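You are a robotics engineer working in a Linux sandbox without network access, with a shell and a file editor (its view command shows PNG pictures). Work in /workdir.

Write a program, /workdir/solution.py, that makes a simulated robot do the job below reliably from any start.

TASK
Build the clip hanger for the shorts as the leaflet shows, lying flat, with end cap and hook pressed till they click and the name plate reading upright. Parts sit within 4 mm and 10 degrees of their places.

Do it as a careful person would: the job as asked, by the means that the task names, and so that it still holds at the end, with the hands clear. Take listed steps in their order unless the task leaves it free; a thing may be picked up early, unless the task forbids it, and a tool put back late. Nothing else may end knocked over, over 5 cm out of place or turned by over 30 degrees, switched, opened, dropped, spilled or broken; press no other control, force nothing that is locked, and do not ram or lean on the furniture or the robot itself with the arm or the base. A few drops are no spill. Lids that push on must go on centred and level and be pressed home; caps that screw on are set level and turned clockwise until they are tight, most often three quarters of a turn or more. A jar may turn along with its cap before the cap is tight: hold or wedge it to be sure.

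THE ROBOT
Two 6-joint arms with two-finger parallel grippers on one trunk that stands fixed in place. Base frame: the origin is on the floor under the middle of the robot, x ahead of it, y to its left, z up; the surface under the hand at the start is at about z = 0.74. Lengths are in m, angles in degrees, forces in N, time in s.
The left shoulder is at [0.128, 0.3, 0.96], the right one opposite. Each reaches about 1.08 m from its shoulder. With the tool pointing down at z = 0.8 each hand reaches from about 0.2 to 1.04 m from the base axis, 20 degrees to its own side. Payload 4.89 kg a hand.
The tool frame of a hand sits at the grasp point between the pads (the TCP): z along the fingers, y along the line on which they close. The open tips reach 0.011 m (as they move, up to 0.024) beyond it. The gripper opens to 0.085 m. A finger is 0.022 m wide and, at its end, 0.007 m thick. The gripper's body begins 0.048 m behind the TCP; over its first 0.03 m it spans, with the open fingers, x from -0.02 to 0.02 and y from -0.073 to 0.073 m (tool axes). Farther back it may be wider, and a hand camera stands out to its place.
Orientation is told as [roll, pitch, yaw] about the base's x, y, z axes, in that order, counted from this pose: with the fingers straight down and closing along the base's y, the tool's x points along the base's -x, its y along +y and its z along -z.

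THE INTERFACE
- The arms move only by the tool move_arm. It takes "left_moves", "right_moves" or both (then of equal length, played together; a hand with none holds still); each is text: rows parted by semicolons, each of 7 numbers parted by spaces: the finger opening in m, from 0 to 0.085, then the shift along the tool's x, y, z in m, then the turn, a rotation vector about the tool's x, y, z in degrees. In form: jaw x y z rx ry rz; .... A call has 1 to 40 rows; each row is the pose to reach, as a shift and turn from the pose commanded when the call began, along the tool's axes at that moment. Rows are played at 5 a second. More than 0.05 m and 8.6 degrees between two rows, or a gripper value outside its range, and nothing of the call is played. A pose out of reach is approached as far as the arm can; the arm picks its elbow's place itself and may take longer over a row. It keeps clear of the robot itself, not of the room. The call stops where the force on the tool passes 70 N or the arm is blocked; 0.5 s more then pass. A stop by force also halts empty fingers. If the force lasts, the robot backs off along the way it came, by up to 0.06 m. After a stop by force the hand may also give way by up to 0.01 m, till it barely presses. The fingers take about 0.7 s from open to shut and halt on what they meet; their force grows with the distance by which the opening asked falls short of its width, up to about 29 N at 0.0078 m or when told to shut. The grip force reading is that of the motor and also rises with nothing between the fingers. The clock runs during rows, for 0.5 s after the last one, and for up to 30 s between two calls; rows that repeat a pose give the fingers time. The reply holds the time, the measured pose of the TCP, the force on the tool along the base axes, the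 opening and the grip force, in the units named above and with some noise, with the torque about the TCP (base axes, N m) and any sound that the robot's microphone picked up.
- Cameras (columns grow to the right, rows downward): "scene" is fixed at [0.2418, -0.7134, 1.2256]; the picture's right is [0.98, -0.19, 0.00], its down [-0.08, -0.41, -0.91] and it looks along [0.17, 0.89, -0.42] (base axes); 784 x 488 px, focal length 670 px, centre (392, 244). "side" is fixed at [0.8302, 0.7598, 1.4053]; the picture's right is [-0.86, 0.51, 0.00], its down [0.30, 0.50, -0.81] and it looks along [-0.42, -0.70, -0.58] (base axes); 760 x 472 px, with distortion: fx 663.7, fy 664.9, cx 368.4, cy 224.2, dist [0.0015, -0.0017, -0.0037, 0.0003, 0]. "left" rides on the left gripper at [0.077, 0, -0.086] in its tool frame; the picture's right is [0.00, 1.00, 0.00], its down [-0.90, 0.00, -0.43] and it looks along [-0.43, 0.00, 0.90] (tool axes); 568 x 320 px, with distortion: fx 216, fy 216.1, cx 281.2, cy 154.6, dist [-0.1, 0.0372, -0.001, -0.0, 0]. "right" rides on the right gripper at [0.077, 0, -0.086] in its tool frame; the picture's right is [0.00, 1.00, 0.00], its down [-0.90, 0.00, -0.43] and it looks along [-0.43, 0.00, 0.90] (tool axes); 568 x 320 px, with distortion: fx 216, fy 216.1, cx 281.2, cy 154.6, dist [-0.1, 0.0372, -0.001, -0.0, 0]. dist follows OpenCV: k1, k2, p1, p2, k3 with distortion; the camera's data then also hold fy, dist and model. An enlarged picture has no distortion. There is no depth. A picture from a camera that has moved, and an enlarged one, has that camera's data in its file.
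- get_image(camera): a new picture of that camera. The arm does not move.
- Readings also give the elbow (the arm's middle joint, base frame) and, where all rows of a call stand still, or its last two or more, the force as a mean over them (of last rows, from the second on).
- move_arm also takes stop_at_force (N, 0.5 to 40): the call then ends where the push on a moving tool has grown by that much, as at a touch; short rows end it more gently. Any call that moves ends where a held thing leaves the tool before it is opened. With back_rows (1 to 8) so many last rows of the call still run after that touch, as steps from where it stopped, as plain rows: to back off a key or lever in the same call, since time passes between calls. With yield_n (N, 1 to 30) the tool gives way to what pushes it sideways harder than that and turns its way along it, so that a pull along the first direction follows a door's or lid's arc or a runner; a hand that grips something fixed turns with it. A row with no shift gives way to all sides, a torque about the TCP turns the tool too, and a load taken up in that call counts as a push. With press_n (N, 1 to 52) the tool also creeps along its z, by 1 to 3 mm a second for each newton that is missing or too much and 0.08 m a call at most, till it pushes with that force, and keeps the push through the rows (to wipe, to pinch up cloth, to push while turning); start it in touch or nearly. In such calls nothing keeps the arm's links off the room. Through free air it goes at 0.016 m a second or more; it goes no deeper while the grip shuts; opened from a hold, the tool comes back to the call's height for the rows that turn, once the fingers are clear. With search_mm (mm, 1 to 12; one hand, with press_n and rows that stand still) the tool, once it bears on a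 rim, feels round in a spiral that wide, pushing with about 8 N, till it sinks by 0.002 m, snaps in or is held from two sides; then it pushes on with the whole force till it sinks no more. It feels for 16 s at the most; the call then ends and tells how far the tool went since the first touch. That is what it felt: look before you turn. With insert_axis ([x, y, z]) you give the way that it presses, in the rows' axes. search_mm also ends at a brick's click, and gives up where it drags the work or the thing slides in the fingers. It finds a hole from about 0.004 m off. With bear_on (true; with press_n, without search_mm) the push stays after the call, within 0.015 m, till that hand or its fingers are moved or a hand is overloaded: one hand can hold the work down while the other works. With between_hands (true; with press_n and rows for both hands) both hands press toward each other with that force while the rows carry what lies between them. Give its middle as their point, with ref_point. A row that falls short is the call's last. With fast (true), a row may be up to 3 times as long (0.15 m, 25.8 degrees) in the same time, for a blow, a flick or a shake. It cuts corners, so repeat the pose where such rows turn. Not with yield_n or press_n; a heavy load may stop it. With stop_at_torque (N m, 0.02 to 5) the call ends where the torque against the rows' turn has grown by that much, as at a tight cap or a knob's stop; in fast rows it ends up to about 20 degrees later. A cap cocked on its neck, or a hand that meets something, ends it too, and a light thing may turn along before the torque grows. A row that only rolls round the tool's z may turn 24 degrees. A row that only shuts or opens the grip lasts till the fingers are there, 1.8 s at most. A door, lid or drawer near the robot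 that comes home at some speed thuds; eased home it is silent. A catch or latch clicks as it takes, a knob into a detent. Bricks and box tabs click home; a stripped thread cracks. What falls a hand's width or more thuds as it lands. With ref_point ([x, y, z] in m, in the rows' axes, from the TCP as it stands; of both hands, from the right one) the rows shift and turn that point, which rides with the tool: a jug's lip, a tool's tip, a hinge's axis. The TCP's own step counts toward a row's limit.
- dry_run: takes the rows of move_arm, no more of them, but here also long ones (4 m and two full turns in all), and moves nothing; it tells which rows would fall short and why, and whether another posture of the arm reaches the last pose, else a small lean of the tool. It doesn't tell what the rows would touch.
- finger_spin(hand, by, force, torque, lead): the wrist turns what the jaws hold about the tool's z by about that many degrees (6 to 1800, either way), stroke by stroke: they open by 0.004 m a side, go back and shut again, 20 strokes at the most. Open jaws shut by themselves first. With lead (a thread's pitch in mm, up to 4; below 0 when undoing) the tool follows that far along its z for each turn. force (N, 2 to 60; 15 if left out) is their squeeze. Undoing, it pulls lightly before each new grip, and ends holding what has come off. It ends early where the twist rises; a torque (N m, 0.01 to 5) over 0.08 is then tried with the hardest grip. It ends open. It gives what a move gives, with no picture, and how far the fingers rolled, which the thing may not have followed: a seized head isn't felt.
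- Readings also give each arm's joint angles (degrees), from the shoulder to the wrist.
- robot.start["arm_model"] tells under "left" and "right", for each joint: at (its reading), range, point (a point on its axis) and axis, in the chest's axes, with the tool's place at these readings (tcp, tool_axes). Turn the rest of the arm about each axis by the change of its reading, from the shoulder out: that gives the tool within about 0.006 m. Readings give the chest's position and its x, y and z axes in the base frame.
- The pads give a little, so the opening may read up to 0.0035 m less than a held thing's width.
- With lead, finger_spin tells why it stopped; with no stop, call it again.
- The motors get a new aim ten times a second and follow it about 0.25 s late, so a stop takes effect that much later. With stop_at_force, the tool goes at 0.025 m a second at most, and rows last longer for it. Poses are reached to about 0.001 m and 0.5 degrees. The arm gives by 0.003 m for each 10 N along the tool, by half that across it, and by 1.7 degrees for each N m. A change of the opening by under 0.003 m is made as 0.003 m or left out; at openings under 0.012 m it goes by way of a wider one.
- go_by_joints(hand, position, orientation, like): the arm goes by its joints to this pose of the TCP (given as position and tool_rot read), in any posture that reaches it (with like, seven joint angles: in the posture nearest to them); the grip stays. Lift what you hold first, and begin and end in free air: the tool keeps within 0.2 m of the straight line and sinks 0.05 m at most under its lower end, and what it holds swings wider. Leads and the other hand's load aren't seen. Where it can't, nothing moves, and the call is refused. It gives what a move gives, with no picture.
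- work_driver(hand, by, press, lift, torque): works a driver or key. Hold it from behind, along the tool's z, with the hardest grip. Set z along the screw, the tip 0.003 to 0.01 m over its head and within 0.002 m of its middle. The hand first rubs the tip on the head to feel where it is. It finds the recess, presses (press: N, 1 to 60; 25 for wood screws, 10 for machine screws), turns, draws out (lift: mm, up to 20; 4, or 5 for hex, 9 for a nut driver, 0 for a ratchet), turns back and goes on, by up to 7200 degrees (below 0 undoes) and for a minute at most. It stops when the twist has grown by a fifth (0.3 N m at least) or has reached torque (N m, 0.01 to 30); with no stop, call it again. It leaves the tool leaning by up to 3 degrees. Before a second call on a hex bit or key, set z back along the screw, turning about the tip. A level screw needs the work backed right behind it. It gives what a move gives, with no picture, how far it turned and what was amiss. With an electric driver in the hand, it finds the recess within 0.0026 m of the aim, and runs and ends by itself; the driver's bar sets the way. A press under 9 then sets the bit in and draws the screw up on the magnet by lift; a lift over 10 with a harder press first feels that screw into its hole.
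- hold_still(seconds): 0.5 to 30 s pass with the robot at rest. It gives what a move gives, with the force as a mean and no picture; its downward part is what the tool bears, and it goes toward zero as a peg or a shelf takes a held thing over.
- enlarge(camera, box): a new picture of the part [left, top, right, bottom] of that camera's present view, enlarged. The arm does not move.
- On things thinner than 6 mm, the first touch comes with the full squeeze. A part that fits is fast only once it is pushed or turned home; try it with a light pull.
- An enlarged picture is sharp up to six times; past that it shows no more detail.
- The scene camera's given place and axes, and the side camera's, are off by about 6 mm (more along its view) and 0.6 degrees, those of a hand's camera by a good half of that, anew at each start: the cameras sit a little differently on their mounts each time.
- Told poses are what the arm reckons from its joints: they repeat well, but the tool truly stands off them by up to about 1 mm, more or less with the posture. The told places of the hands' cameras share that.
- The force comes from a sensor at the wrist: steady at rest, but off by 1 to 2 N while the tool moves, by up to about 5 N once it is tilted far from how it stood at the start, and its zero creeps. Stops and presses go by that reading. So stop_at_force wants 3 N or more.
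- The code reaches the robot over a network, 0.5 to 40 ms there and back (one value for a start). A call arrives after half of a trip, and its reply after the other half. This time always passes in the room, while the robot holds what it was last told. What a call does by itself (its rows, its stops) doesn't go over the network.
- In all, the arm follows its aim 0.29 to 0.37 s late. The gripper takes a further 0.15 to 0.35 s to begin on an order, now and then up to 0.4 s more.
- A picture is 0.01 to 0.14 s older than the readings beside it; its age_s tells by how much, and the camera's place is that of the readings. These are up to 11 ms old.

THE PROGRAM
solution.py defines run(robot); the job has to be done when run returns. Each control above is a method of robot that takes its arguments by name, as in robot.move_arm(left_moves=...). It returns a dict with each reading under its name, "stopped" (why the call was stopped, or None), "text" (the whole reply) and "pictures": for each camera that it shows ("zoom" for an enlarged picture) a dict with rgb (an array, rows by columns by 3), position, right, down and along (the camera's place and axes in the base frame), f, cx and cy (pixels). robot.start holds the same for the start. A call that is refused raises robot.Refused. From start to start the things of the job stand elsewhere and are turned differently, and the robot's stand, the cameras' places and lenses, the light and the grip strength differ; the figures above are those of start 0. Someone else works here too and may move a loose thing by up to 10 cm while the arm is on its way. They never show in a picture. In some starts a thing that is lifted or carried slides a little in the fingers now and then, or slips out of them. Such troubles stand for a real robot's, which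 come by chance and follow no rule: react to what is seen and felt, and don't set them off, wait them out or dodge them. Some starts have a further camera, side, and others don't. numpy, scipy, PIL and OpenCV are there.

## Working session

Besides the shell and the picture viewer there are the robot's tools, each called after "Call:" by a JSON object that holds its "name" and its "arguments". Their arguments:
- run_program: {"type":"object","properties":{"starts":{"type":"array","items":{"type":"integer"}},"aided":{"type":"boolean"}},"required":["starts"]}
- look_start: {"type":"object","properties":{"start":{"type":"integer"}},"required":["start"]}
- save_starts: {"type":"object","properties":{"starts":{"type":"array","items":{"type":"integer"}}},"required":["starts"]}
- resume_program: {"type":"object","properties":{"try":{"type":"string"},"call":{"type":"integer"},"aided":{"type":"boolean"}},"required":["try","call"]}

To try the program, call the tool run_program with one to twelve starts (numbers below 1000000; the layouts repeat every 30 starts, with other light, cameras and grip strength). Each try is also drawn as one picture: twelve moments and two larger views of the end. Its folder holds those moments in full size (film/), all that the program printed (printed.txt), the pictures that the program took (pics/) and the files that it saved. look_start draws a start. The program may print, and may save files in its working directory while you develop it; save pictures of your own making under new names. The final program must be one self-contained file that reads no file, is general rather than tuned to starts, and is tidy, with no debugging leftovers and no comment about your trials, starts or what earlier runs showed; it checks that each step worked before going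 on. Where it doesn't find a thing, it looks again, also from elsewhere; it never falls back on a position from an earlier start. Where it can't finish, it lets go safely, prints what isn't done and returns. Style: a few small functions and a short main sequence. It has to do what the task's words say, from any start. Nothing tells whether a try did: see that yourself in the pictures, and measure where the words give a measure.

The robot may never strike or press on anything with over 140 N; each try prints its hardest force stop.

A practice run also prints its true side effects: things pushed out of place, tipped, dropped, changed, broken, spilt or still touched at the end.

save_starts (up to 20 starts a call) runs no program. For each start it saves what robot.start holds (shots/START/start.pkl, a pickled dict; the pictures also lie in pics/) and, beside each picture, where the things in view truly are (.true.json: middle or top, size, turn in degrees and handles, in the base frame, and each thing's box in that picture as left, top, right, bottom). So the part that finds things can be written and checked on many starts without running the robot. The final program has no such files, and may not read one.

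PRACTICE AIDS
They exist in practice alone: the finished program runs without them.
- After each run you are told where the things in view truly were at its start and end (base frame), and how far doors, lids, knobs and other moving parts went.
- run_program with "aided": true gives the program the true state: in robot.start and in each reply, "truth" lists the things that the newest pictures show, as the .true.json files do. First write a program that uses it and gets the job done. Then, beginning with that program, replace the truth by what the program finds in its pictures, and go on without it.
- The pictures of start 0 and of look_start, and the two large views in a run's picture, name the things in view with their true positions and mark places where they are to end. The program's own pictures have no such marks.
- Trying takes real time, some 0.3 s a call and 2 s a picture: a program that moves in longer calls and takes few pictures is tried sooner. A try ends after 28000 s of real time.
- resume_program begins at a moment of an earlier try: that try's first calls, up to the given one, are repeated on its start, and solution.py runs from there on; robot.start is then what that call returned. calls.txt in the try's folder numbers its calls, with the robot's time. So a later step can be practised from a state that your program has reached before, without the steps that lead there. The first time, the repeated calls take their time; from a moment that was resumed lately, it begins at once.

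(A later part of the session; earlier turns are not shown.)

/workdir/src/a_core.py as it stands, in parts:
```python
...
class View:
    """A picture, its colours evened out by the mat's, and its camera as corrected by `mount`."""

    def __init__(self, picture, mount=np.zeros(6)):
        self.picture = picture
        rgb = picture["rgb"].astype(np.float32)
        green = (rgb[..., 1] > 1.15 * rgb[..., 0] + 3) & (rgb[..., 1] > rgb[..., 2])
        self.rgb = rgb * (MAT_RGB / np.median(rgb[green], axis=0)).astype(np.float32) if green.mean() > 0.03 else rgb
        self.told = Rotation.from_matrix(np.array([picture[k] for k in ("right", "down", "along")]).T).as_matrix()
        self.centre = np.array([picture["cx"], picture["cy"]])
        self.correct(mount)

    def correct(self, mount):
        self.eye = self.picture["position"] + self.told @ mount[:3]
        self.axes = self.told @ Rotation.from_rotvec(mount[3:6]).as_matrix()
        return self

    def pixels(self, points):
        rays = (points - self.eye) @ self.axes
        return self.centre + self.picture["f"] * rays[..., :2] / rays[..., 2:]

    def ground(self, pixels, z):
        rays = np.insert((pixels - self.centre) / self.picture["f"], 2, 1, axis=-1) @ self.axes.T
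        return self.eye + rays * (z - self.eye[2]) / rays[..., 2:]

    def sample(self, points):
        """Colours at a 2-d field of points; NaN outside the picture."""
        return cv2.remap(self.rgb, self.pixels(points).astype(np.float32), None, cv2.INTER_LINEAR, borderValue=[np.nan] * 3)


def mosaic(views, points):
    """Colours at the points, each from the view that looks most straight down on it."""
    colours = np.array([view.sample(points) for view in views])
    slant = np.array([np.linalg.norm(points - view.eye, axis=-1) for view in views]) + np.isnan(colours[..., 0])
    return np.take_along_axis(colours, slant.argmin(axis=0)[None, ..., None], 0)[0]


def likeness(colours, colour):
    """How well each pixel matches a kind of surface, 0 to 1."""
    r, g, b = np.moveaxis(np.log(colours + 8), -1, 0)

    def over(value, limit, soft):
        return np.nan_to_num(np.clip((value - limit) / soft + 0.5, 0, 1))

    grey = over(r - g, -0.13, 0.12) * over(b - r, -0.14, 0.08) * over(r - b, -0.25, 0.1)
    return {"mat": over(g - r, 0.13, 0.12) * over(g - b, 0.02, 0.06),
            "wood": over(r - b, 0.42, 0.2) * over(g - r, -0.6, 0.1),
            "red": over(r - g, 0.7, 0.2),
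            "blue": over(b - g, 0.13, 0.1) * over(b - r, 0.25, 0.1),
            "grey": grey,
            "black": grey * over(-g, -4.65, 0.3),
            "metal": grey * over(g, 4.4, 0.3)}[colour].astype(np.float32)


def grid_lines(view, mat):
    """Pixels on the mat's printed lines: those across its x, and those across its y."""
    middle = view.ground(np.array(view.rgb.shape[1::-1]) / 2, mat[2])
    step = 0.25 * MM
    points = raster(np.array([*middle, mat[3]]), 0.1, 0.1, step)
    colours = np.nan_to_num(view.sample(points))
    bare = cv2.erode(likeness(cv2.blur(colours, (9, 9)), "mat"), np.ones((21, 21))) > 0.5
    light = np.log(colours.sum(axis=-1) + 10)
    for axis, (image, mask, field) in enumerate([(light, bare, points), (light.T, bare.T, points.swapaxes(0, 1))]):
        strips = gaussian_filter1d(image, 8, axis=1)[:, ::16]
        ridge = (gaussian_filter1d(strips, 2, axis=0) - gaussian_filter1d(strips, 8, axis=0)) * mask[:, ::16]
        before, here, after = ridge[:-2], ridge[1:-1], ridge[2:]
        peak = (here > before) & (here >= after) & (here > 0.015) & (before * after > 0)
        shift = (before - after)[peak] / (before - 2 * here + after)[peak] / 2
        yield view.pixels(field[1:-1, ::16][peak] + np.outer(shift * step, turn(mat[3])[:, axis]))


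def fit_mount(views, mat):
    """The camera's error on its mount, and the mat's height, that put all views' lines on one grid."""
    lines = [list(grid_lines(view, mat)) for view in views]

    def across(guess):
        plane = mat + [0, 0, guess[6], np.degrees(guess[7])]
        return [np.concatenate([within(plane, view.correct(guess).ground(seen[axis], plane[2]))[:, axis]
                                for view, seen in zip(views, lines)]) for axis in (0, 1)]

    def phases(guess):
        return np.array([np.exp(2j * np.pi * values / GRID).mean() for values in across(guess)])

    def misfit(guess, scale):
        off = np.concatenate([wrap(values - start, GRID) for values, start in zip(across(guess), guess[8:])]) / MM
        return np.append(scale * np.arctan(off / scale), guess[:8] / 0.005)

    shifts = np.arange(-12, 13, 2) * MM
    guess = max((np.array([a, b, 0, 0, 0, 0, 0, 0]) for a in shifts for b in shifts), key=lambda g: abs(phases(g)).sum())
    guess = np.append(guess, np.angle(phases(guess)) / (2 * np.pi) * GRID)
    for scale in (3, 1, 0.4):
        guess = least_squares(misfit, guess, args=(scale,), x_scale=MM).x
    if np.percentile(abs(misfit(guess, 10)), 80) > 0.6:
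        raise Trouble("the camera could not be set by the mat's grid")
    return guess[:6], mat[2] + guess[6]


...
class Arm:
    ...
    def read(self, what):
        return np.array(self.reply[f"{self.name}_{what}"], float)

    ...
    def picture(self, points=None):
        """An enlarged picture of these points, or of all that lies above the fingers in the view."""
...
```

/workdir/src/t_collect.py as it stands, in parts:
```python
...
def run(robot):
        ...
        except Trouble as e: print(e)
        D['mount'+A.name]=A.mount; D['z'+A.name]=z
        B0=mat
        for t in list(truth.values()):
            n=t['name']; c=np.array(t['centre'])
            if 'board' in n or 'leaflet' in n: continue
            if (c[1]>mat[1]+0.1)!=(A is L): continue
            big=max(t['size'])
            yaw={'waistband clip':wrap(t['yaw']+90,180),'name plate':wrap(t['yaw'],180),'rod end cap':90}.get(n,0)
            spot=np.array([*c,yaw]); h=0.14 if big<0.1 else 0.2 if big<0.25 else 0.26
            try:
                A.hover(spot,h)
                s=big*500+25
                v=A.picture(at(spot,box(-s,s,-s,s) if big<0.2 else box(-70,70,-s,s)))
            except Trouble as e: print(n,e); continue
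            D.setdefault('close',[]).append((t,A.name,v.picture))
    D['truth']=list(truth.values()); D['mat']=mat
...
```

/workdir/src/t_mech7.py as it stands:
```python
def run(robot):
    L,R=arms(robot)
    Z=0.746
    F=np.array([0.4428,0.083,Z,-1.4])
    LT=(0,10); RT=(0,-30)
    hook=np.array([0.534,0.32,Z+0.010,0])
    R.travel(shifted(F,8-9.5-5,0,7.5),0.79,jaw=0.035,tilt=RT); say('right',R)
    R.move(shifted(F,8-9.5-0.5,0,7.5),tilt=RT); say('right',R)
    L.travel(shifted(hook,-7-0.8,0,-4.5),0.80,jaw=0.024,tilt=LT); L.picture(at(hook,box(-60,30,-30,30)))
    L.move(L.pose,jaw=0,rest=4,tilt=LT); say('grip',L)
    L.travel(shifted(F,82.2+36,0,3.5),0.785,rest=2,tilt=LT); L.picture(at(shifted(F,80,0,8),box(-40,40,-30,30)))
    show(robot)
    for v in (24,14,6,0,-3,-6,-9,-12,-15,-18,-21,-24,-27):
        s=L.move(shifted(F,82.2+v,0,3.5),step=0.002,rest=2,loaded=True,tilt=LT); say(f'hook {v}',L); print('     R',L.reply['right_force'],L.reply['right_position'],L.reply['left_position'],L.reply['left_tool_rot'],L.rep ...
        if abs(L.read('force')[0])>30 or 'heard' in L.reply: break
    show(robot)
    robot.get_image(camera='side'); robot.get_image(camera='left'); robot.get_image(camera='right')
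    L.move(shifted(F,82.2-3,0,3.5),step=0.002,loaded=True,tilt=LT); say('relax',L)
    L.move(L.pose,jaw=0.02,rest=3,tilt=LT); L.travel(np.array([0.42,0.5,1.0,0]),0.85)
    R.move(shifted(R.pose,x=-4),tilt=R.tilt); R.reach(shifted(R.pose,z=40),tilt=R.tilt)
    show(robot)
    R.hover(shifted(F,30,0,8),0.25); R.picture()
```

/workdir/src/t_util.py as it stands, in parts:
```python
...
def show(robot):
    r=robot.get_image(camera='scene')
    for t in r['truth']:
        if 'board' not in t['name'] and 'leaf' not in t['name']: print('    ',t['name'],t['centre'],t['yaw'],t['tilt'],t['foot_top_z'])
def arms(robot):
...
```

View /workdir/pics/a.png

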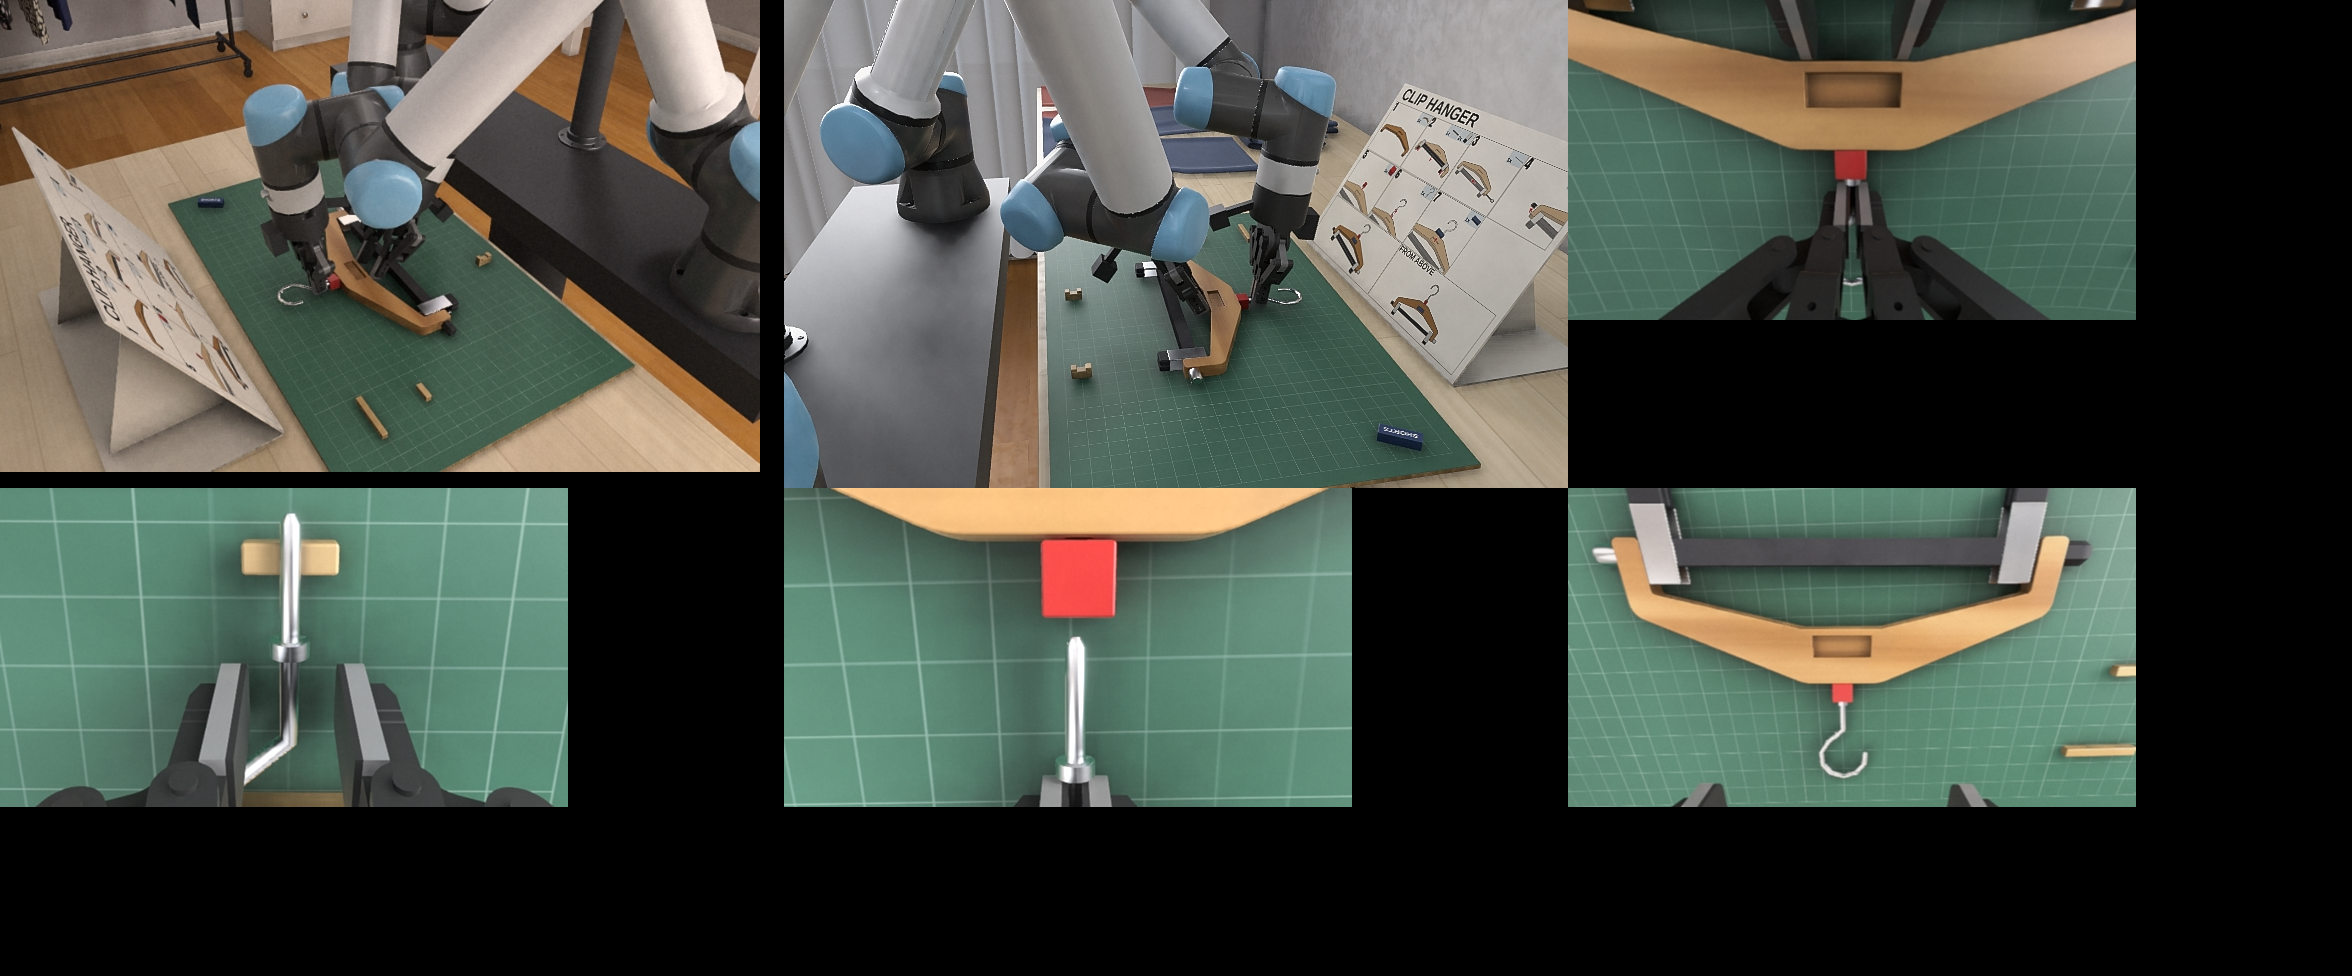

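```bash
cd /workdir && mkdir -p old && cp -r src old/src1 && cat > src/a_geom.py <<'EOF'
"""Builds the clip hanger of the leaflet, lying flat on the green mat.

Lengths are in mm and angles in degrees. A pose is a 4 x 4 matrix. The frame's own x points
to the hook and its y to the end cap; every other part is gripped across its own y.
"""
from dataclasses import dataclass

import cv2
import numpy as np
from scipy.ndimage import gaussian_filter1d
from scipy.optimize import least_squares
from scipy.spatial import cKDTree
from scipy.spatial.transform import Rotation

TABLE = 740                     # about where the work surface is
MAT = (210, 340, 6)             # half depth, half width and thickness of the mat
MAT_RGB = np.array([75.0, 115.0, 95.0])
GRID = 20                       # spacing of the lines on the mat
TIP = 24                        # from the TCP to the tips of nearly shut fingers
OPEN = 85
CARRY = 24                      # lift that clears all that lies on the mat


class Trouble(Exception):
    """A step did not go as planned."""


# ---------------------------------------------------------------- geometry

def pose(x=0.0, y=0.0, z=0.0, yaw=0.0, pitch=0.0, roll=0.0):
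    matrix = np.eye(4)
    matrix[:3, :3] = Rotation.from_euler("ZYX", [yaw, pitch, roll], degrees=True).as_matrix()
    matrix[:3, 3] = x, y, z
    return matrix


def numbers(matrix):
    """The x, y, z, yaw, pitch and roll of a pose."""
    return np.append(matrix[:3, 3], Rotation.from_matrix(matrix[:3, :3]).as_euler("ZYX", degrees=True))


def inverse(matrix):
    return np.linalg.inv(matrix)


def at(matrix, points):
    """Points given in a pose's own axes, in the outer ones."""
    return np.asarray(points, float) @ matrix[:3, :3].T + matrix[:3, 3]


def wrap(angle, period=360):
    return (angle + period / 2) % period - period / 2


def box(x0, x1, y0, y1):
    """Corners, counterclockwise as in all outlines."""
    return np.array([(x0, y0), (x1, y0), (x1, y1), (x0, y1)], float)


def mirrored(*corners):
    """The outline whose half on the -y side has these corners."""
    return np.array([*corners, *[(x, -y) for x, y in corners[::-1]]], float)


def wire(half, *path):
    """The outline of a band of this half width along a path."""
    path = np.array(path, float)
    steps = np.diff(path, axis=0)
    sides = steps[:, ::-1] * [1, -1] / np.linalg.norm(steps, axis=1)[:, None]
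    mitre = np.vstack([sides[:1], sides]) + np.vstack([sides, sides[-1:]])
    mitre *= 2 * half / (mitre ** 2).sum(axis=1)[:, None]
    return np.vstack([path + mitre, (path - mitre)[::-1]])


def lifted(points, z=0.0):
    return np.insert(np.asarray(points, float), 2, z, axis=-1)


def rim(outline, z=0.0):
    """Points along an outline, about 1 mm apart, and the outward normals there."""
    points, normals = [], []
    for start, end in zip(outline, np.roll(outline, -1, axis=0)):
        length = np.linalg.norm(end - start)
        for share in (np.arange(int(length)) + 0.5) / max(int(length), 1):
            points.append(start + share * (end - start))
            normals.append((end - start)[::-1] * [1, -1] / length)
    return lifted(points, z), lifted(normals)


def raster(middle, half_x, half_y, step):
    """A field of points round a pose: rows run along its x, columns along its y."""
    x, y = np.meshgrid(*(np.arange(-round(h / step), round(h / step) + 1) * step for h in (half_x, half_y)), indexing="ij")
    return at(middle, np.dstack([x, y, 0 * x]))

EOF
cat > src/b_view.py <<'EOF'

# ---------------------------------------------------------------- pictures

class View:
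    """A picture, its colours evened out by the mat's, and its camera as corrected by `mount`."""

    def __init__(self, picture, mount=np.eye(4)):
        rgb = picture["rgb"].astype(np.float32)
        green = (rgb[..., 1] > 1.15 * rgb[..., 0] + 3) & (rgb[..., 1] > rgb[..., 2])
        self.rgb = rgb * (MAT_RGB / np.median(rgb[green], axis=0)).astype(np.float32) if green.mean() > 0.03 else rgb
        self.focal, self.centre = picture["f"], np.array([picture["cx"], picture["cy"]])
        self.told = pose(*1000 * np.array(picture["position"]))
        self.told[:3, :3] = Rotation.from_matrix(np.transpose([picture[k] for k in ("right", "down", "along")])).as_matrix()
        self.correct(mount)

    def correct(self, mount):
        self.camera = self.told @ mount
        self.eye = self.camera[:3, 3]
        return self

    def pixels(self, points):
        rays = (points - self.eye) @ self.camera[:3, :3]
        return self.centre + self.focal * rays[..., :2] / rays[..., 2:]

    def ground(self, pixels, z):
        rays = lifted((pixels - self.centre) / self.focal, 1) @ self.camera[:3, :3].T
        return self.eye + rays * (z - self.eye[2]) / rays[..., 2:]

    def sample(self, points):
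        """Colours at a 2-d field of points; NaN outside the picture."""
        return cv2.remap(self.rgb, self.pixels(points).astype(np.float32), None, cv2.INTER_LINEAR, borderValue=[np.nan] * 3)


def mosaic(views, points):
    """Colours at the points, each from the view that looks most straight down on it."""
    colours = np.array([view.sample(points) for view in views])
    slant = np.array([np.linalg.norm(points - view.eye, axis=-1) for view in views]) + 1e4 * np.isnan(colours[..., 0])
    return np.take_along_axis(colours, slant.argmin(axis=0)[None, ..., None], 0)[0]


def likeness(colours, colour):
    """How well each pixel matches a kind of surface, 0 to 1."""
    r, g, b = np.moveaxis(np.log(colours + 8), -1, 0)

    def over(value, limit, soft):
        return np.nan_to_num(np.clip((value - limit) / soft + 0.5, 0, 1))

    grey = over(r - g, -0.13, 0.12) * over(b - r, -0.14, 0.08) * over(r - b, -0.25, 0.1)
    return {"mat": over(g - r, 0.13, 0.12) * over(g - b, 0.02, 0.06),
            "wood": over(r - b, 0.42, 0.2) * over(g - r, -0.6, 0.1),
            "red": over(r - g, 0.7, 0.2),
            "blue": over(b - g, 0.13, 0.1) * over(b - r, 0.25, 0.1),
            "grey": grey,
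            "black": grey * over(-g, -4.65, 0.3),
            "metal": grey * over(g, 4.4, 0.3)}[colour].astype(np.float32)


def grid_lines(view, mat):
    """Pixels on the mat's printed lines: those across its x, and those across its y."""
    middle = view.ground(np.array(view.rgb.shape[1::-1]) / 2, mat[2, 3])
    step = 0.25
    points = raster(pose(*middle, numbers(mat)[3]), 100, 100, step)
    colours = np.nan_to_num(view.sample(points))
    bare = cv2.erode(likeness(cv2.blur(colours, (9, 9)), "mat"), np.ones((21, 21))) > 0.5
    light = np.log(colours.sum(axis=-1) + 10)
    for axis, (image, mask, field) in enumerate([(light, bare, points), (light.T, bare.T, points.swapaxes(0, 1))]):
        strips = gaussian_filter1d(image, 8, axis=1)[:, ::16]
        ridge = (gaussian_filter1d(strips, 2, axis=0) - gaussian_filter1d(strips, 8, axis=0)) * mask[:, ::16]
        before, here, after = ridge[:-2], ridge[1:-1], ridge[2:]
        peak = (here > before) & (here >= after) & (here > 0.015) & (before * after > 0)
        shift = (before - after)[peak] / (before - 2 * here + after)[peak] / 2
        yield view.pixels(field[1:-1, ::16][peak] + np.outer(shift * step, mat[:3, axis]))


def fit_mount(views, mat):
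    """The camera's error on its mount, and the mat's pose, that put all views' lines on one grid."""
    lines = [list(grid_lines(view, mat)) for view in views]

    def across(guess):
        mount, plane = pose(*guess[:6]), mat @ pose(0, 0, *guess[6:8])
        return [np.concatenate([view.correct(mount).ground(seen[axis], plane[2, 3]) - plane[:3, 3]
                                for view, seen in zip(views, lines)]) @ plane[:3, axis] for axis in (0, 1)]

    def phases(guess):
        return np.array([np.exp(2j * np.pi * values / GRID).mean() for values in across(guess)])

    def misfit(guess, scale):
        off = np.concatenate([wrap(values - start, GRID) for values, start in zip(across(guess), guess[8:])])
        return np.append(scale * np.arctan(off / scale), guess[:8] / [5, 5, 5, 0.5, 0.5, 0.5, 5, 5])

    shifts = np.arange(-12, 13, 2)
    guess = max((np.array([a, b, 0, 0, 0, 0, 0, 0]) for a in shifts for b in shifts), key=lambda g: abs(phases(g)).sum())
    guess = np.append(guess, np.angle(phases(guess)) / (2 * np.pi) * GRID)
    for scale in (3, 1, 0.4):
        guess = least_squares(misfit, guess, args=(scale,)).x
    if np.percentile(abs(misfit(guess, 10)), 75) > 0.6:
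        raise Trouble("the camera could not be set by the mat's grid")
    return pose(*guess[:6]), mat @ pose(0, 0, *guess[6:8])

EOF
cat > t1.py <<'EOF'
import pickle,glob,time
exec(open('src/a_geom.py').read()+open('src/b_view.py').read())
np.set_printoptions(suppress=True,precision=2,linewidth=200)
for s in [0, 1, 2, 3, 4, 5, 7, 9, 10, 11, 12, 14]:
    D=pickle.load(open(f'runs/008_start{s}/data.pkl','rb'))
    mat=pose(*D['mat'][:3]*1000)
    for n in ('right','left'):
        t0=time.time()
        views=[View(p) for p in D['cal'+n]]
        try:
            m,mm=fit_mount(views,mat); 
            D['M'+n]=m; D['mat'+n]=mm
            print(s,n,numbers(m),numbers(mm),round(time.time()-t0,1),[ [len(l) for l in grid_lines(v,mat)] for v in views])
        except Trouble as e: print(s,n,e,[ [len(l) for l in grid_lines(v,mat)] for v in views])
    pickle.dump(D,open(f'runs/008_start{s}/data.pkl','wb'))
EOF
python t1.py
```

```text
0 right [ 4.98  1.41  2.39 -0.29 -0.13 -0.42] [424.    78.   746.27   0.2    0.     0.  ] 1.4 [[402, 363], [306, 286], [263, 269], [294, 268], [302, 276], [301, 296]]
0 left [-0.95 -1.85  3.   -0.16 -0.23  0.03] [424.    78.   746.45   0.04   0.     0.  ] 1.4 [[385, 318], [332, 263], [269, 239], [261, 248], [338, 287], [314, 289]]
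1 right [ 3.03  0.28 -1.47  0.27  0.07  0.23] [488.   -26.   746.18  -0.16   0.     0.  ] 1.5 [[467, 383], [311, 273], [293, 259], [320, 285], [340, 313], [317, 298]]
1 left [ 0.6   0.39  2.6  -0.02  0.17  0.08] [488.   -26.   745.39   0.01   0.     0.  ] 1.6 [[546, 406], [344, 294], [326, 284], [324, 288], [342, 295], [315, 285]]
2 right [-0.09  1.07  3.86  0.45  0.66  0.01] [488.    20.   746.03   0.2    0.     0.  ] 1.6 [[437, 390], [257, 280], [272, 273], [293, 280], [324, 308], [308, 292]]
2 left [ 3.72 -1.79  3.12 -0.5   0.2   0.01] [488.    20.   745.82   0.19   0.     0.  ] 1.6 [[467, 388], [305, 279], [277, 264], [308, 279], [322, 305], [300, 290]]
3 right [-0.32  1.84  2.3  -0.08  0.    0.31] [488.    32.   746.22   0.05   0.     0.  ] 1.5 [[435, 391], [302, 287], [268, 275], [294, 284], [328, 292], [309, 284]]
3 left [ 0.69 -3.32  3.89 -0.07  0.07  0.02] [488.    32.   746.22  -0.15   0.     0.  ] 1.6 [[465, 399], [334, 306], [298, 287], [327, 282], [343, 314], [319, 300]]
4 right [-1.71 -1.22 -3.14 -0.04  0.07  0.48] [588.   -72.   746.     0.11   0.     0.  ] 1.7 [[443, 365], [344, 303], [273, 281], [312, 290], [377, 322], [318, 292]]
4 left [ 0.71  1.98  8.57  0.   -0.07 -0.07] [588.   -72.   745.5   -0.04   0.     0.  ] 1.6 [[433, 374], [249, 246], [277, 257], [302, 264], [316, 282], [290, 290]]
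5 right [-1.96  2.12  6.92  0.43  0.07  0.29] [440.   -20.   745.83   0.17   0.     0.  ] 1.5 [[403, 386], [255, 269], [278, 269], [295, 270], [315, 288], [267, 280]]
5 left [-3.4  -1.96  2.88 -0.18  0.15 -0.23] [440.   -20.   746.63  -0.03   0.     0.  ] 1.6 [[453, 385], [311, 276], [279, 265], [304, 280], [331, 294], [289, 288]]
7 right [-1.74 -1.4   2.59  0.32  0.65  0.04] [436.    22.   745.89  -0.07   0.     0.  ] 1.6 [[467, 389], [315, 286], [282, 276], [312, 277], [326, 314], [314, 296]]
7 left [-0.58 -1.19 -1.33 -0.35  0.31 -0.29] [436.    22.   745.92   0.08   0.     0.  ] 1.5 [[511, 396], [326, 305], [284, 285], [331, 286], [333, 298], [326, 299]]
9 right [-2.17  4.96 -2.83  0.1   0.25  0.06] [428.   -22.   745.86   0.14   0.     0.  ] 1.2 [[437, 375], [301, 301], [334, 255], [314, 284], [382, 312], [317, 305]]
9 left [ 3.93  1.2   1.18  0.57 -0.33 -0.  ] [428.   -22.   745.97   0.02   0.     0.  ] 1.5 [[526, 408], [366, 315], [317, 303], [323, 283], [379, 315], [358, 320]]
10 right [-0.96 -0.13 -2.24 -0.3   0.2  -0.02] [484.   -20.   745.9    0.03   0.     0.  ] 1.6 [[413, 373], [326, 302], [278, 276], [310, 285], [368, 306], [329, 296]]
10 left [ 2.77 -0.83  3.35 -0.02  0.24  0.21] [484.   -20.   746.53   0.09   0.     0.  ] 1.6 [[434, 365], [299, 282], [279, 264], [320, 263], [323, 296], [287, 285]]
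11 right [-2.89 -1.03 -2.31 -0.04 -0.21 -0.04] [432.   -16.   746.06   0.06   0.     0.  ] 1.7 [[438, 369], [310, 305], [283, 279], [319, 284], [340, 304], [321, 298]]
11 left [ 2.78 -1.86  5.2  -0.27  0.04 -0.41] [432.   -16.   746.37   0.33   0.     0.  ] 1.7 [[436, 380], [319, 283], [281, 265], [310, 258], [325, 301], [303, 286]]
12 right the camera could not be set by the mat's grid [[362, 357], [360, 314], [267, 255], [320, 296], [361, 323], [297, 300]]
12 left [-2.05 -3.54 -3.7  -0.32 -0.03  0.09] [532.   -16.   745.26   0.2    0.     0.  ] 1.7 [[386, 342], [356, 292], [273, 274], [330, 275], [364, 319], [310, 291]]
14 right [-1.15  2.82 -2.8   0.21 -0.12 -0.36] [524.   -18.   746.22   0.08   0.     0.  ] 1.5 [[417, 373], [357, 306], [289, 281], [296, 283], [350, 292], [371, 318]]
14 left [-1.12  1.99 -8.74  0.02 -0.15  0.18] [524.   -18.   745.43   0.03   0.     0.  ] 1.6 [[385, 341], [356, 292], [268, 278], [297, 269], [326, 302], [333, 314]]
```

```bash
cd /workdir && cat > t2.py <<'EOF'
import pickle,glob,time
exec(open('src/a_geom.py').read()+open('src/b_view.py').read())
np.set_printoptions(suppress=True,precision=2,linewidth=200)
D=pickle.load(open(f'runs/008_start12/data.pkl','rb'))
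mat=pose(*D['mat'][:3]*1000)
ims=[]
for p in D['calright']:
    v=View(p); L=list(grid_lines(v,mat)); im=v.rgb.clip(0,255).astype(np.uint8).copy(); out=[]
    for ax in (0,1):
        q=v.ground(L[ax],746)[:,ax]; z=np.exp(2j*np.pi*q/20).mean()
        out+=[np.angle(z)/2/np.pi*20,abs(z)]
        for u in L[ax]: cv2.circle(im,tuple(int(a) for a in u),1,(255,255*ax,0),-1)
    print(v.eye,np.array(out)); ims.append(im)
cv2.imwrite('pics/a.png',np.vstack([np.hstack(ims[:3]),np.hstack(ims[3:])])[...,::-1])
EOF
python t2.py
```

```text
[ 476.3  -75.8 1006. ] [8.21 0.69 3.29 0.85]
[531.9 -76.5 916.8] [8.32 0.55 3.65 0.6 ]
[445.3 -74.8 896.2] [9.37 0.84 3.43 0.84]
[515.7 -45.2 905.8] [ 8.23  0.6  -3.16  0.76]
[ 514.8 -105.4  905.9] [1.79 0.54 7.28 0.78]
[ 548.7 -106.5  906.1] [-4.    0.64  3.35  0.78]
```

View /workdir/pics/a.png

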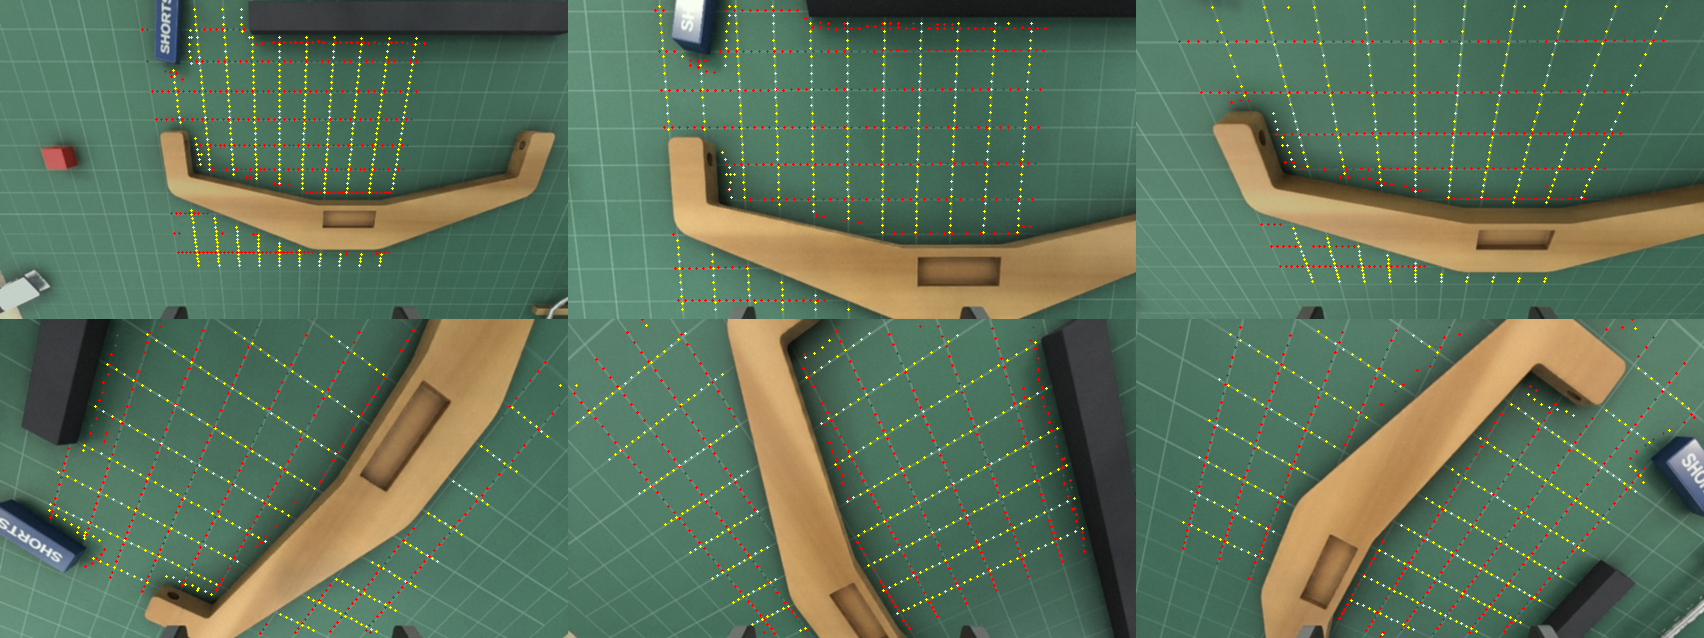

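```bash
cd /workdir && python - <<'EOF'
s=open('src/b_view.py').read()
old=s[s.index("        strips = gaussian_filter1d(image, 8, axis=1)"):s.index("        shift = (before - after)")]
new='''        strips = gaussian_filter1d(gaussian_filter1d(image, 8, axis=1)[:, ::16], 2, axis=0)
        flanks = np.maximum(np.roll(strips, 7, axis=0), np.roll(strips, -7, axis=0))
        before, here, after = strips[:-2], strips[1:-1], strips[2:]
        peak = (here > before) & (here >= after) & (mask[:, ::16] & (strips > flanks + 0.02))[1:-1]
'''
s=s.replace(old,new).replace("np.percentile(abs(misfit(guess, 10)), 75) > 0.6","np.median(abs(misfit(guess, 10))) > 0.4")
open('src/b_view.py','w').write(s)
EOF
python t1.py | cut -c1-190
cat > t3.py <<'EOF'
import pickle,glob,time
exec(open('src/a_geom.py').read()+open('src/b_view.py').read())
rows={}
for s in [0, 1, 2, 3, 4, 5, 7, 9, 10, 11, 12, 14]:
    D=pickle.load(open(f'runs/008_start{s}/data.pkl','rb'))
    for t,n,p in D['close']:
        v=View(p,D['M'+n]); c=np.array(t['centre'])*1000
        yaw={'waistband clip':t['yaw']+90,'name plate':t['yaw'],'rod end cap':90,'size cube':0}.get(t['name'])
        if yaw is None: continue
        h={'waistband clip':(36,18),'name plate':(27,12)}.get(t['name'],(14,12))
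        im=v.sample(raster(pose(c[0],c[1],t['foot_top_z'][1]*1000,yaw),*h,0.2))
        rows.setdefault(t['name'],[]).append(np.nan_to_num(im).clip(0,255).astype(np.uint8).swapaxes(0,1)[::-1])
def tile(L,c):
    L=L+[L[0]*0]*(-len(L)%c); return np.vstack([np.hstack(L[i:i+c]) for i in range(0,len(L),c)])
A=[tile(rows['waistband clip'],5),tile(rows['name plate'],6),tile(rows['rod end cap']+rows['size cube'],12)]
W=max(a.shape[1] for a in A)
cv2.imwrite('pics/a.png',np.vstack([np.pad(a,((0,0),(0,W-a.shape[1]),(0,0))) for a in A])[...,::-1])
EOF
python t3.py
```

```text
0 right [ 4.97  1.42  2.39 -0.26 -0.13 -0.42] [424.    78.   746.24   0.18   0.     0.  ] 1.6 [[348, 353], [291, 279], [253, 260], [280, 268], [271, 276], [287, 289]]
0 left [-0.96 -1.81  2.94 -0.2  -0.22  0.04] [424.    78.   746.45   0.07   0.     0.  ] 1.5 [[334, 307], [289, 244], [252, 221], [233, 238], [271, 282], [293, 284]]
1 right [ 3.06  0.3  -1.46  0.3   0.05  0.23] [488.   -26.   746.16  -0.2    0.     0.  ] 1.4 [[385, 335], [303, 254], [250, 244], [289, 275], [309, 312], [287, 291]]
1 left [ 0.61  0.41  2.61 -0.04  0.17  0.09] [488.   -26.   745.38   0.02   0.     0.  ] 1.4 [[382, 397], [311, 280], [253, 275], [276, 278], [308, 300], [288, 275]]
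2 right [-0.1   1.08  3.91  0.46  0.66  0.03] [488.    20.   745.98   0.19   0.     0.  ] 1.3 [[394, 383], [300, 270], [262, 263], [282, 279], [311, 309], [287, 290]]
2 left [ 3.7  -1.79  3.18 -0.51  0.22  0.02] [488.    20.   745.74   0.2    0.     0.  ] 1.1 [[382, 372], [293, 261], [258, 250], [281, 266], [306, 306], [286, 284]]
3 right [-0.32  1.84  2.32 -0.08  0.    0.32] [488.    32.   746.21   0.05   0.     0.  ] 1.6 [[393, 378], [310, 275], [260, 265], [288, 277], [312, 295], [291, 280]]
3 left [ 0.72 -3.32  3.89 -0.05  0.05  0.02] [488.    32.   746.2   -0.17   0.     0.  ] 1.6 [[332, 370], [316, 285], [254, 267], [282, 270], [307, 309], [291, 294]]
4 right [-1.68 -1.19 -3.12 -0.06  0.06  0.49] [588.   -72.   745.97   0.13   0.     0.  ] 1.6 [[364, 345], [303, 281], [310, 265], [294, 286], [321, 323], [291, 289]]
4 left [ 0.72  2.01  8.59 -0.   -0.07 -0.06] [588.   -72.   745.49  -0.04   0.     0.  ] 1.2 [[393, 352], [251, 233], [261, 241], [279, 262], [302, 289], [282, 284]]
5 right [-1.94  2.12  6.96  0.44  0.06  0.29] [440.   -20.   745.81   0.16   0.     0.  ] 1.2 [[391, 377], [250, 237], [260, 235], [278, 267], [308, 294], [253, 277]]
5 left [-3.39 -1.94  2.9  -0.18  0.15 -0.22] [440.   -20.   746.62  -0.03   0.     0.  ] 1.1 [[379, 361], [299, 268], [256, 256], [287, 272], [309, 299], [281, 285]]
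7 right [-1.73 -1.38  2.61  0.32  0.65  0.05] [436.    22.   745.87  -0.07   0.     0.  ] 0.9 [[402, 378], [300, 272], [259, 264], [282, 266], [314, 313], [293, 294]]
7 left [-0.57 -1.17 -1.3  -0.34  0.31 -0.28] [436.    22.   745.89   0.06   0.     0.  ] 0.9 [[373, 383], [304, 286], [240, 265], [291, 278], [305, 300], [280, 294]]
9 right [-2.18  4.96 -2.82  0.13  0.24  0.06] [428.   -22.   745.84   0.11   0.     0.  ] 0.9 [[345, 335], [289, 276], [304, 243], [291, 274], [320, 308], [298, 298]]
9 left [ 3.97  1.22  1.17  0.54 -0.34  0.  ] [428.   -22.   745.95   0.04   0.     0.  ] 0.9 [[398, 392], [301, 285], [257, 271], [244, 261], [322, 315], [307, 305]]
10 right [-0.96 -0.12 -2.27 -0.26  0.19 -0.02] [484.   -20.   745.89  -0.     0.     0.  ] 0.9 [[322, 367], [297, 284], [307, 242], [287, 280], [318, 311], [287, 295]]
10 left [ 2.79 -0.82  3.36 -0.05  0.24  0.21] [484.   -20.   746.51   0.12   0.     0.  ] 0.9 [[309, 349], [293, 271], [299, 253], [273, 260], [301, 303], [264, 284]]
11 right [-2.9  -1.   -2.31 -0.02 -0.21 -0.03] [432.   -16.   746.07   0.05   0.     0.  ] 0.9 [[359, 357], [295, 293], [256, 264], [289, 282], [323, 304], [301, 293]]
11 left [ 2.8  -1.85  5.19 -0.28  0.03 -0.4 ] [432.   -16.   746.38   0.34   0.     0.  ] 0.9 [[344, 362], [303, 271], [310, 261], [265, 252], [301, 304], [282, 285]]
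12 right [ 9.4  11.3  -2.54  1.67 -1.02 -0.65] [532.   -16.   747.01  -1.97   0.     0.  ] 1.2 [[297, 336], [296, 292], [246, 238], [282, 278], [318, 320], [270, 297]]
12 left [-2.01 -3.49 -3.7  -0.36 -0.04  0.11] [532.   -16.   745.24   0.24   0.     0.  ] 1.4 [[302, 325], [297, 284], [247, 262], [284, 276], [293, 318], [285, 298]]
14 right [-1.17  2.86 -2.81  0.21 -0.11 -0.36] [524.   -18.   746.22   0.09   0.     0.  ] 1.5 [[351, 360], [288, 292], [249, 269], [242, 280], [279, 291], [300, 305]]
14 left [-1.12  1.99 -8.74  0.02 -0.15  0.18] [524.   -18.   745.43   0.04   0.     0.  ] 1.5 [[336, 330], [296, 275], [235, 267], [265, 262], [280, 301], [306, 310]]
```

View /workdir/pics/a.png

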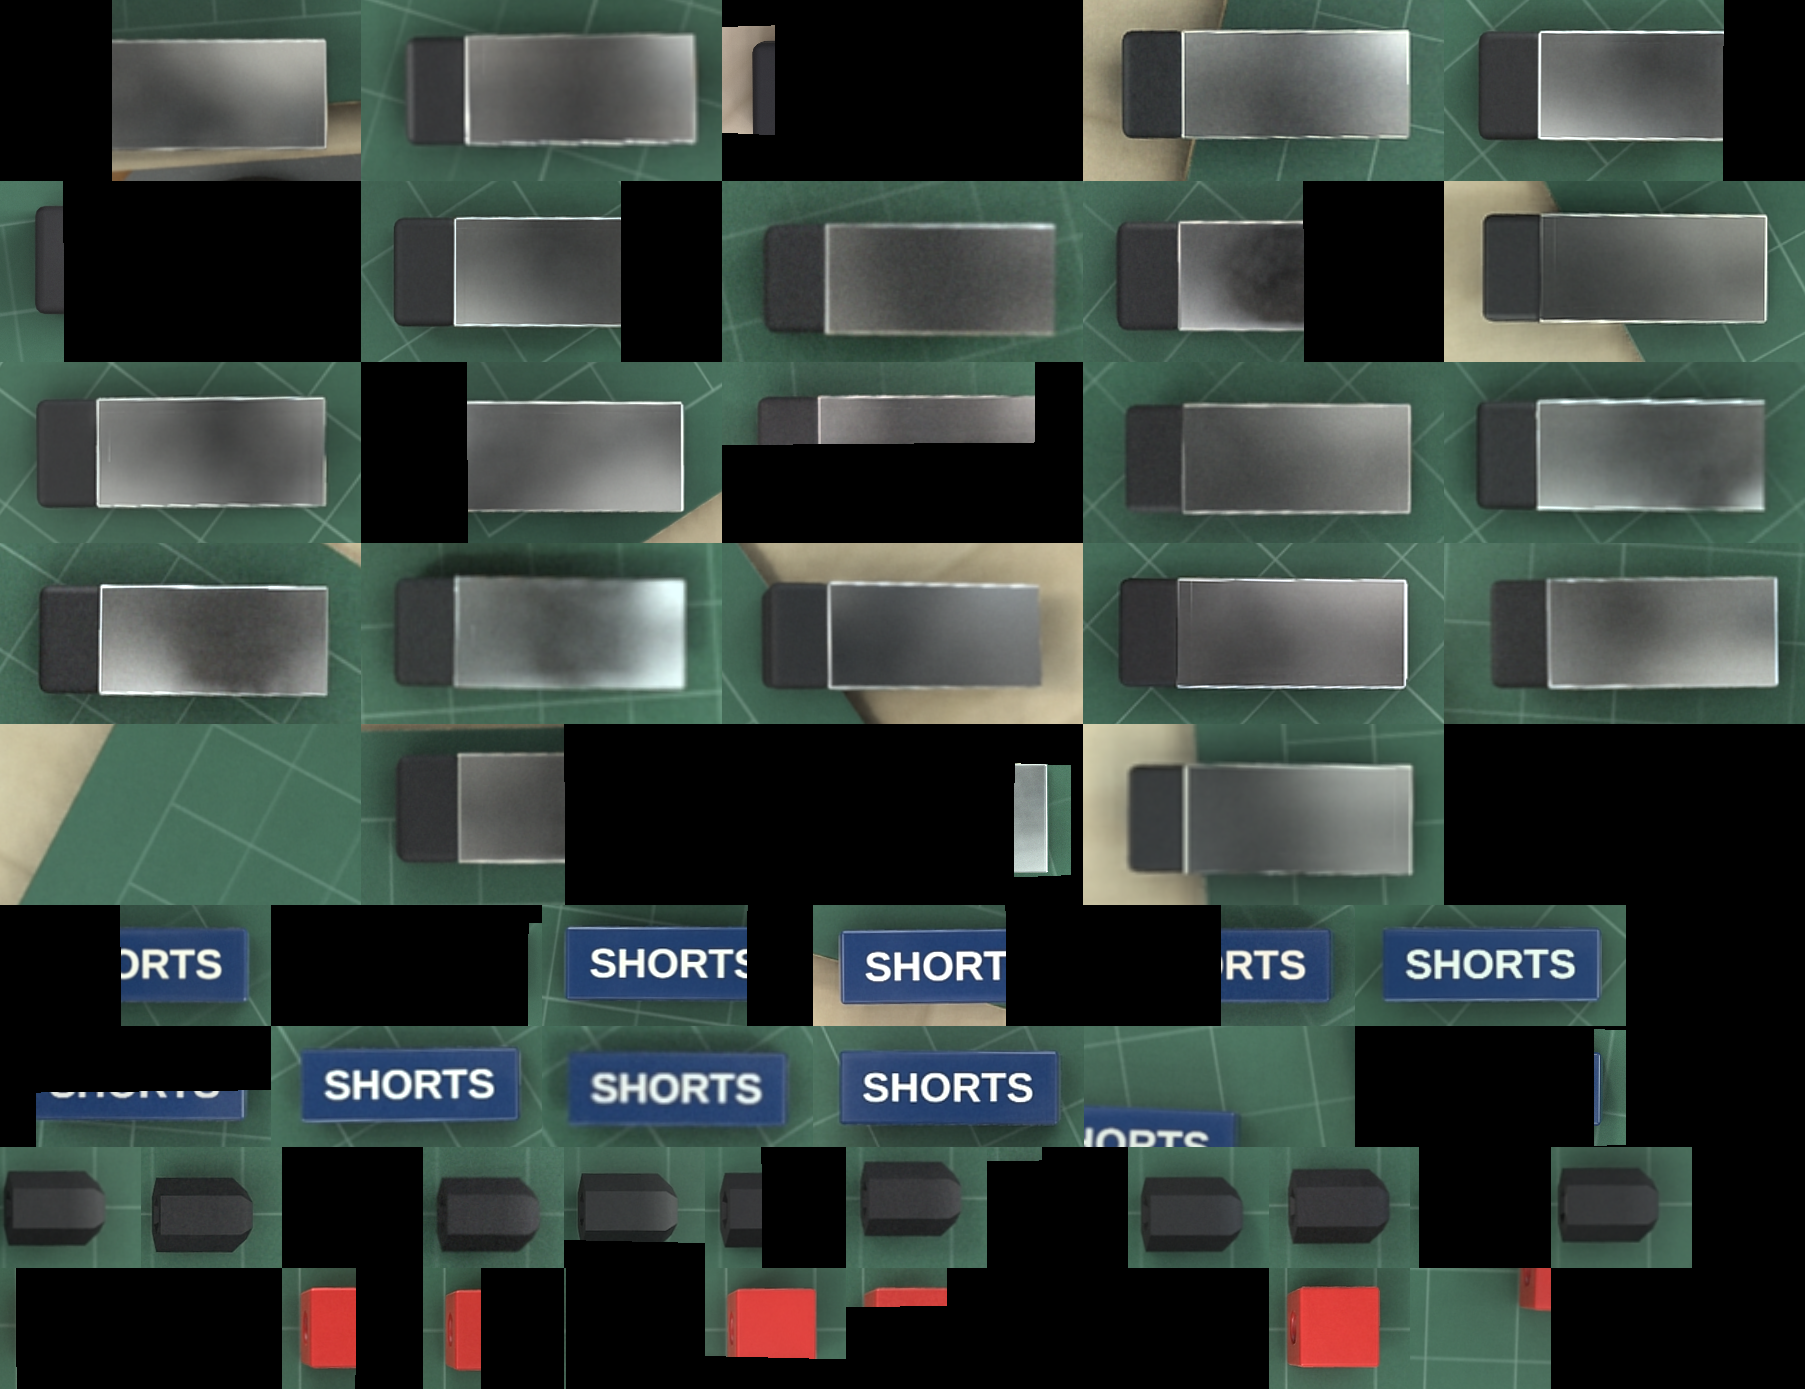

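```bash
cd /workdir && cat > t3.py <<'EOF'
import pickle,glob,time
exec(open('src/a_geom.py').read()+open('src/b_view.py').read())
np.set_printoptions(suppress=True,precision=2,linewidth=200)
D=pickle.load(open(f'runs/008_start5/data.pkl','rb'))
for t,n,p in D['close']:
    v=View(p,D['M'+n]); c=np.array(t['centre'])*1000
    if t['name']=='name plate':
        P=raster(pose(c[0],c[1],t['foot_top_z'][1]*1000,t['yaw']),25,10,0.05)
        im=v.sample(P); b=np.nan_to_num(im[...,2]-im[...,1]>20)|(im[...,0]>150)
        i,j=np.nonzero(b); x0,x1,y0,y1=np.percentile(i,[0.2,99.8]).tolist()+np.percentile(j,[0.5,99.5]).tolist(); print((x1-x0)*.05,(y1-y0)*.05)
        ink=im[...,0]>150; i,j=np.nonzero(ink); print((i.min()-(x0+x1)/2)*.05,(i.max()-(x0+x1)/2)*.05,(j.min()-(y0+y1)/2)*.05,(j.max()-(y0+y1)/2)*.05)
        a=cv2.resize(ink[i.min():i.max(),j.min():j.max()].astype(np.float32).T[::-1],(34,5),interpolation=cv2.INTER_AREA)
        for r in a: print(''.join('#' if q>0.45 else ' ' for q in r))
ims=[]
for s in [0, 1, 2, 3, 4, 5, 7, 9, 10, 11, 12, 14]:
    D=pickle.load(open(f'runs/008_start{s}/data.pkl','rb'))
    for t,n,p in D['close']:
        v=View(p,D['M'+n]); c=np.array(t['centre'])*1000
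        if 'hook' in t['name']:
            im=v.sample(raster(pose(*c),62,30,0.2))
            if np.isnan(im).mean()<0.1: ims.append(np.nan_to_num(im).clip(0,255).astype(np.uint8).swapaxes(0,1)[::-1].copy())
for im in ims:
    for x in range(-60,61,10): cv2.line(im,(310+x*5,0),(310+x*5,8),(255,255,0))
    for y in range(-30,31,10): cv2.line(im,(0,150+y*5),(8,150+y*5),(255,255,0))
    for x,y in [(-56,0),(5.5,0),(16.5,-14),(27,-20.5),(38,-20.5),(47.5,-15),(53,-5.5),(53,5.5),(47.5,15),(38,20.5),(27,20.5)]: cv2.circle(im,(int(310+5*x),int(150-5*y)),2,(255,0,0),-1)
cv2.imwrite('pics/a.png',cv2.resize(np.vstack([np.hstack(ims[:2]),np.hstack(ims[2:4])]),None,fx=1.4,fy=1.4)[...,::-1])
EOF
python t3.py
```

```text
43.150000000000006 14.25
-17.025000000000002 16.525000000000002 -2.825 2.975
 ###  #  ##  #### ##### ##### ####
##    #  ## #   # ##  #   #  ##   
 ###  ##### #   # #####   #   ####
    # #  ## #   # ## ##   #      #
 ###  #  ##  ###  ##  #   #   ####
```

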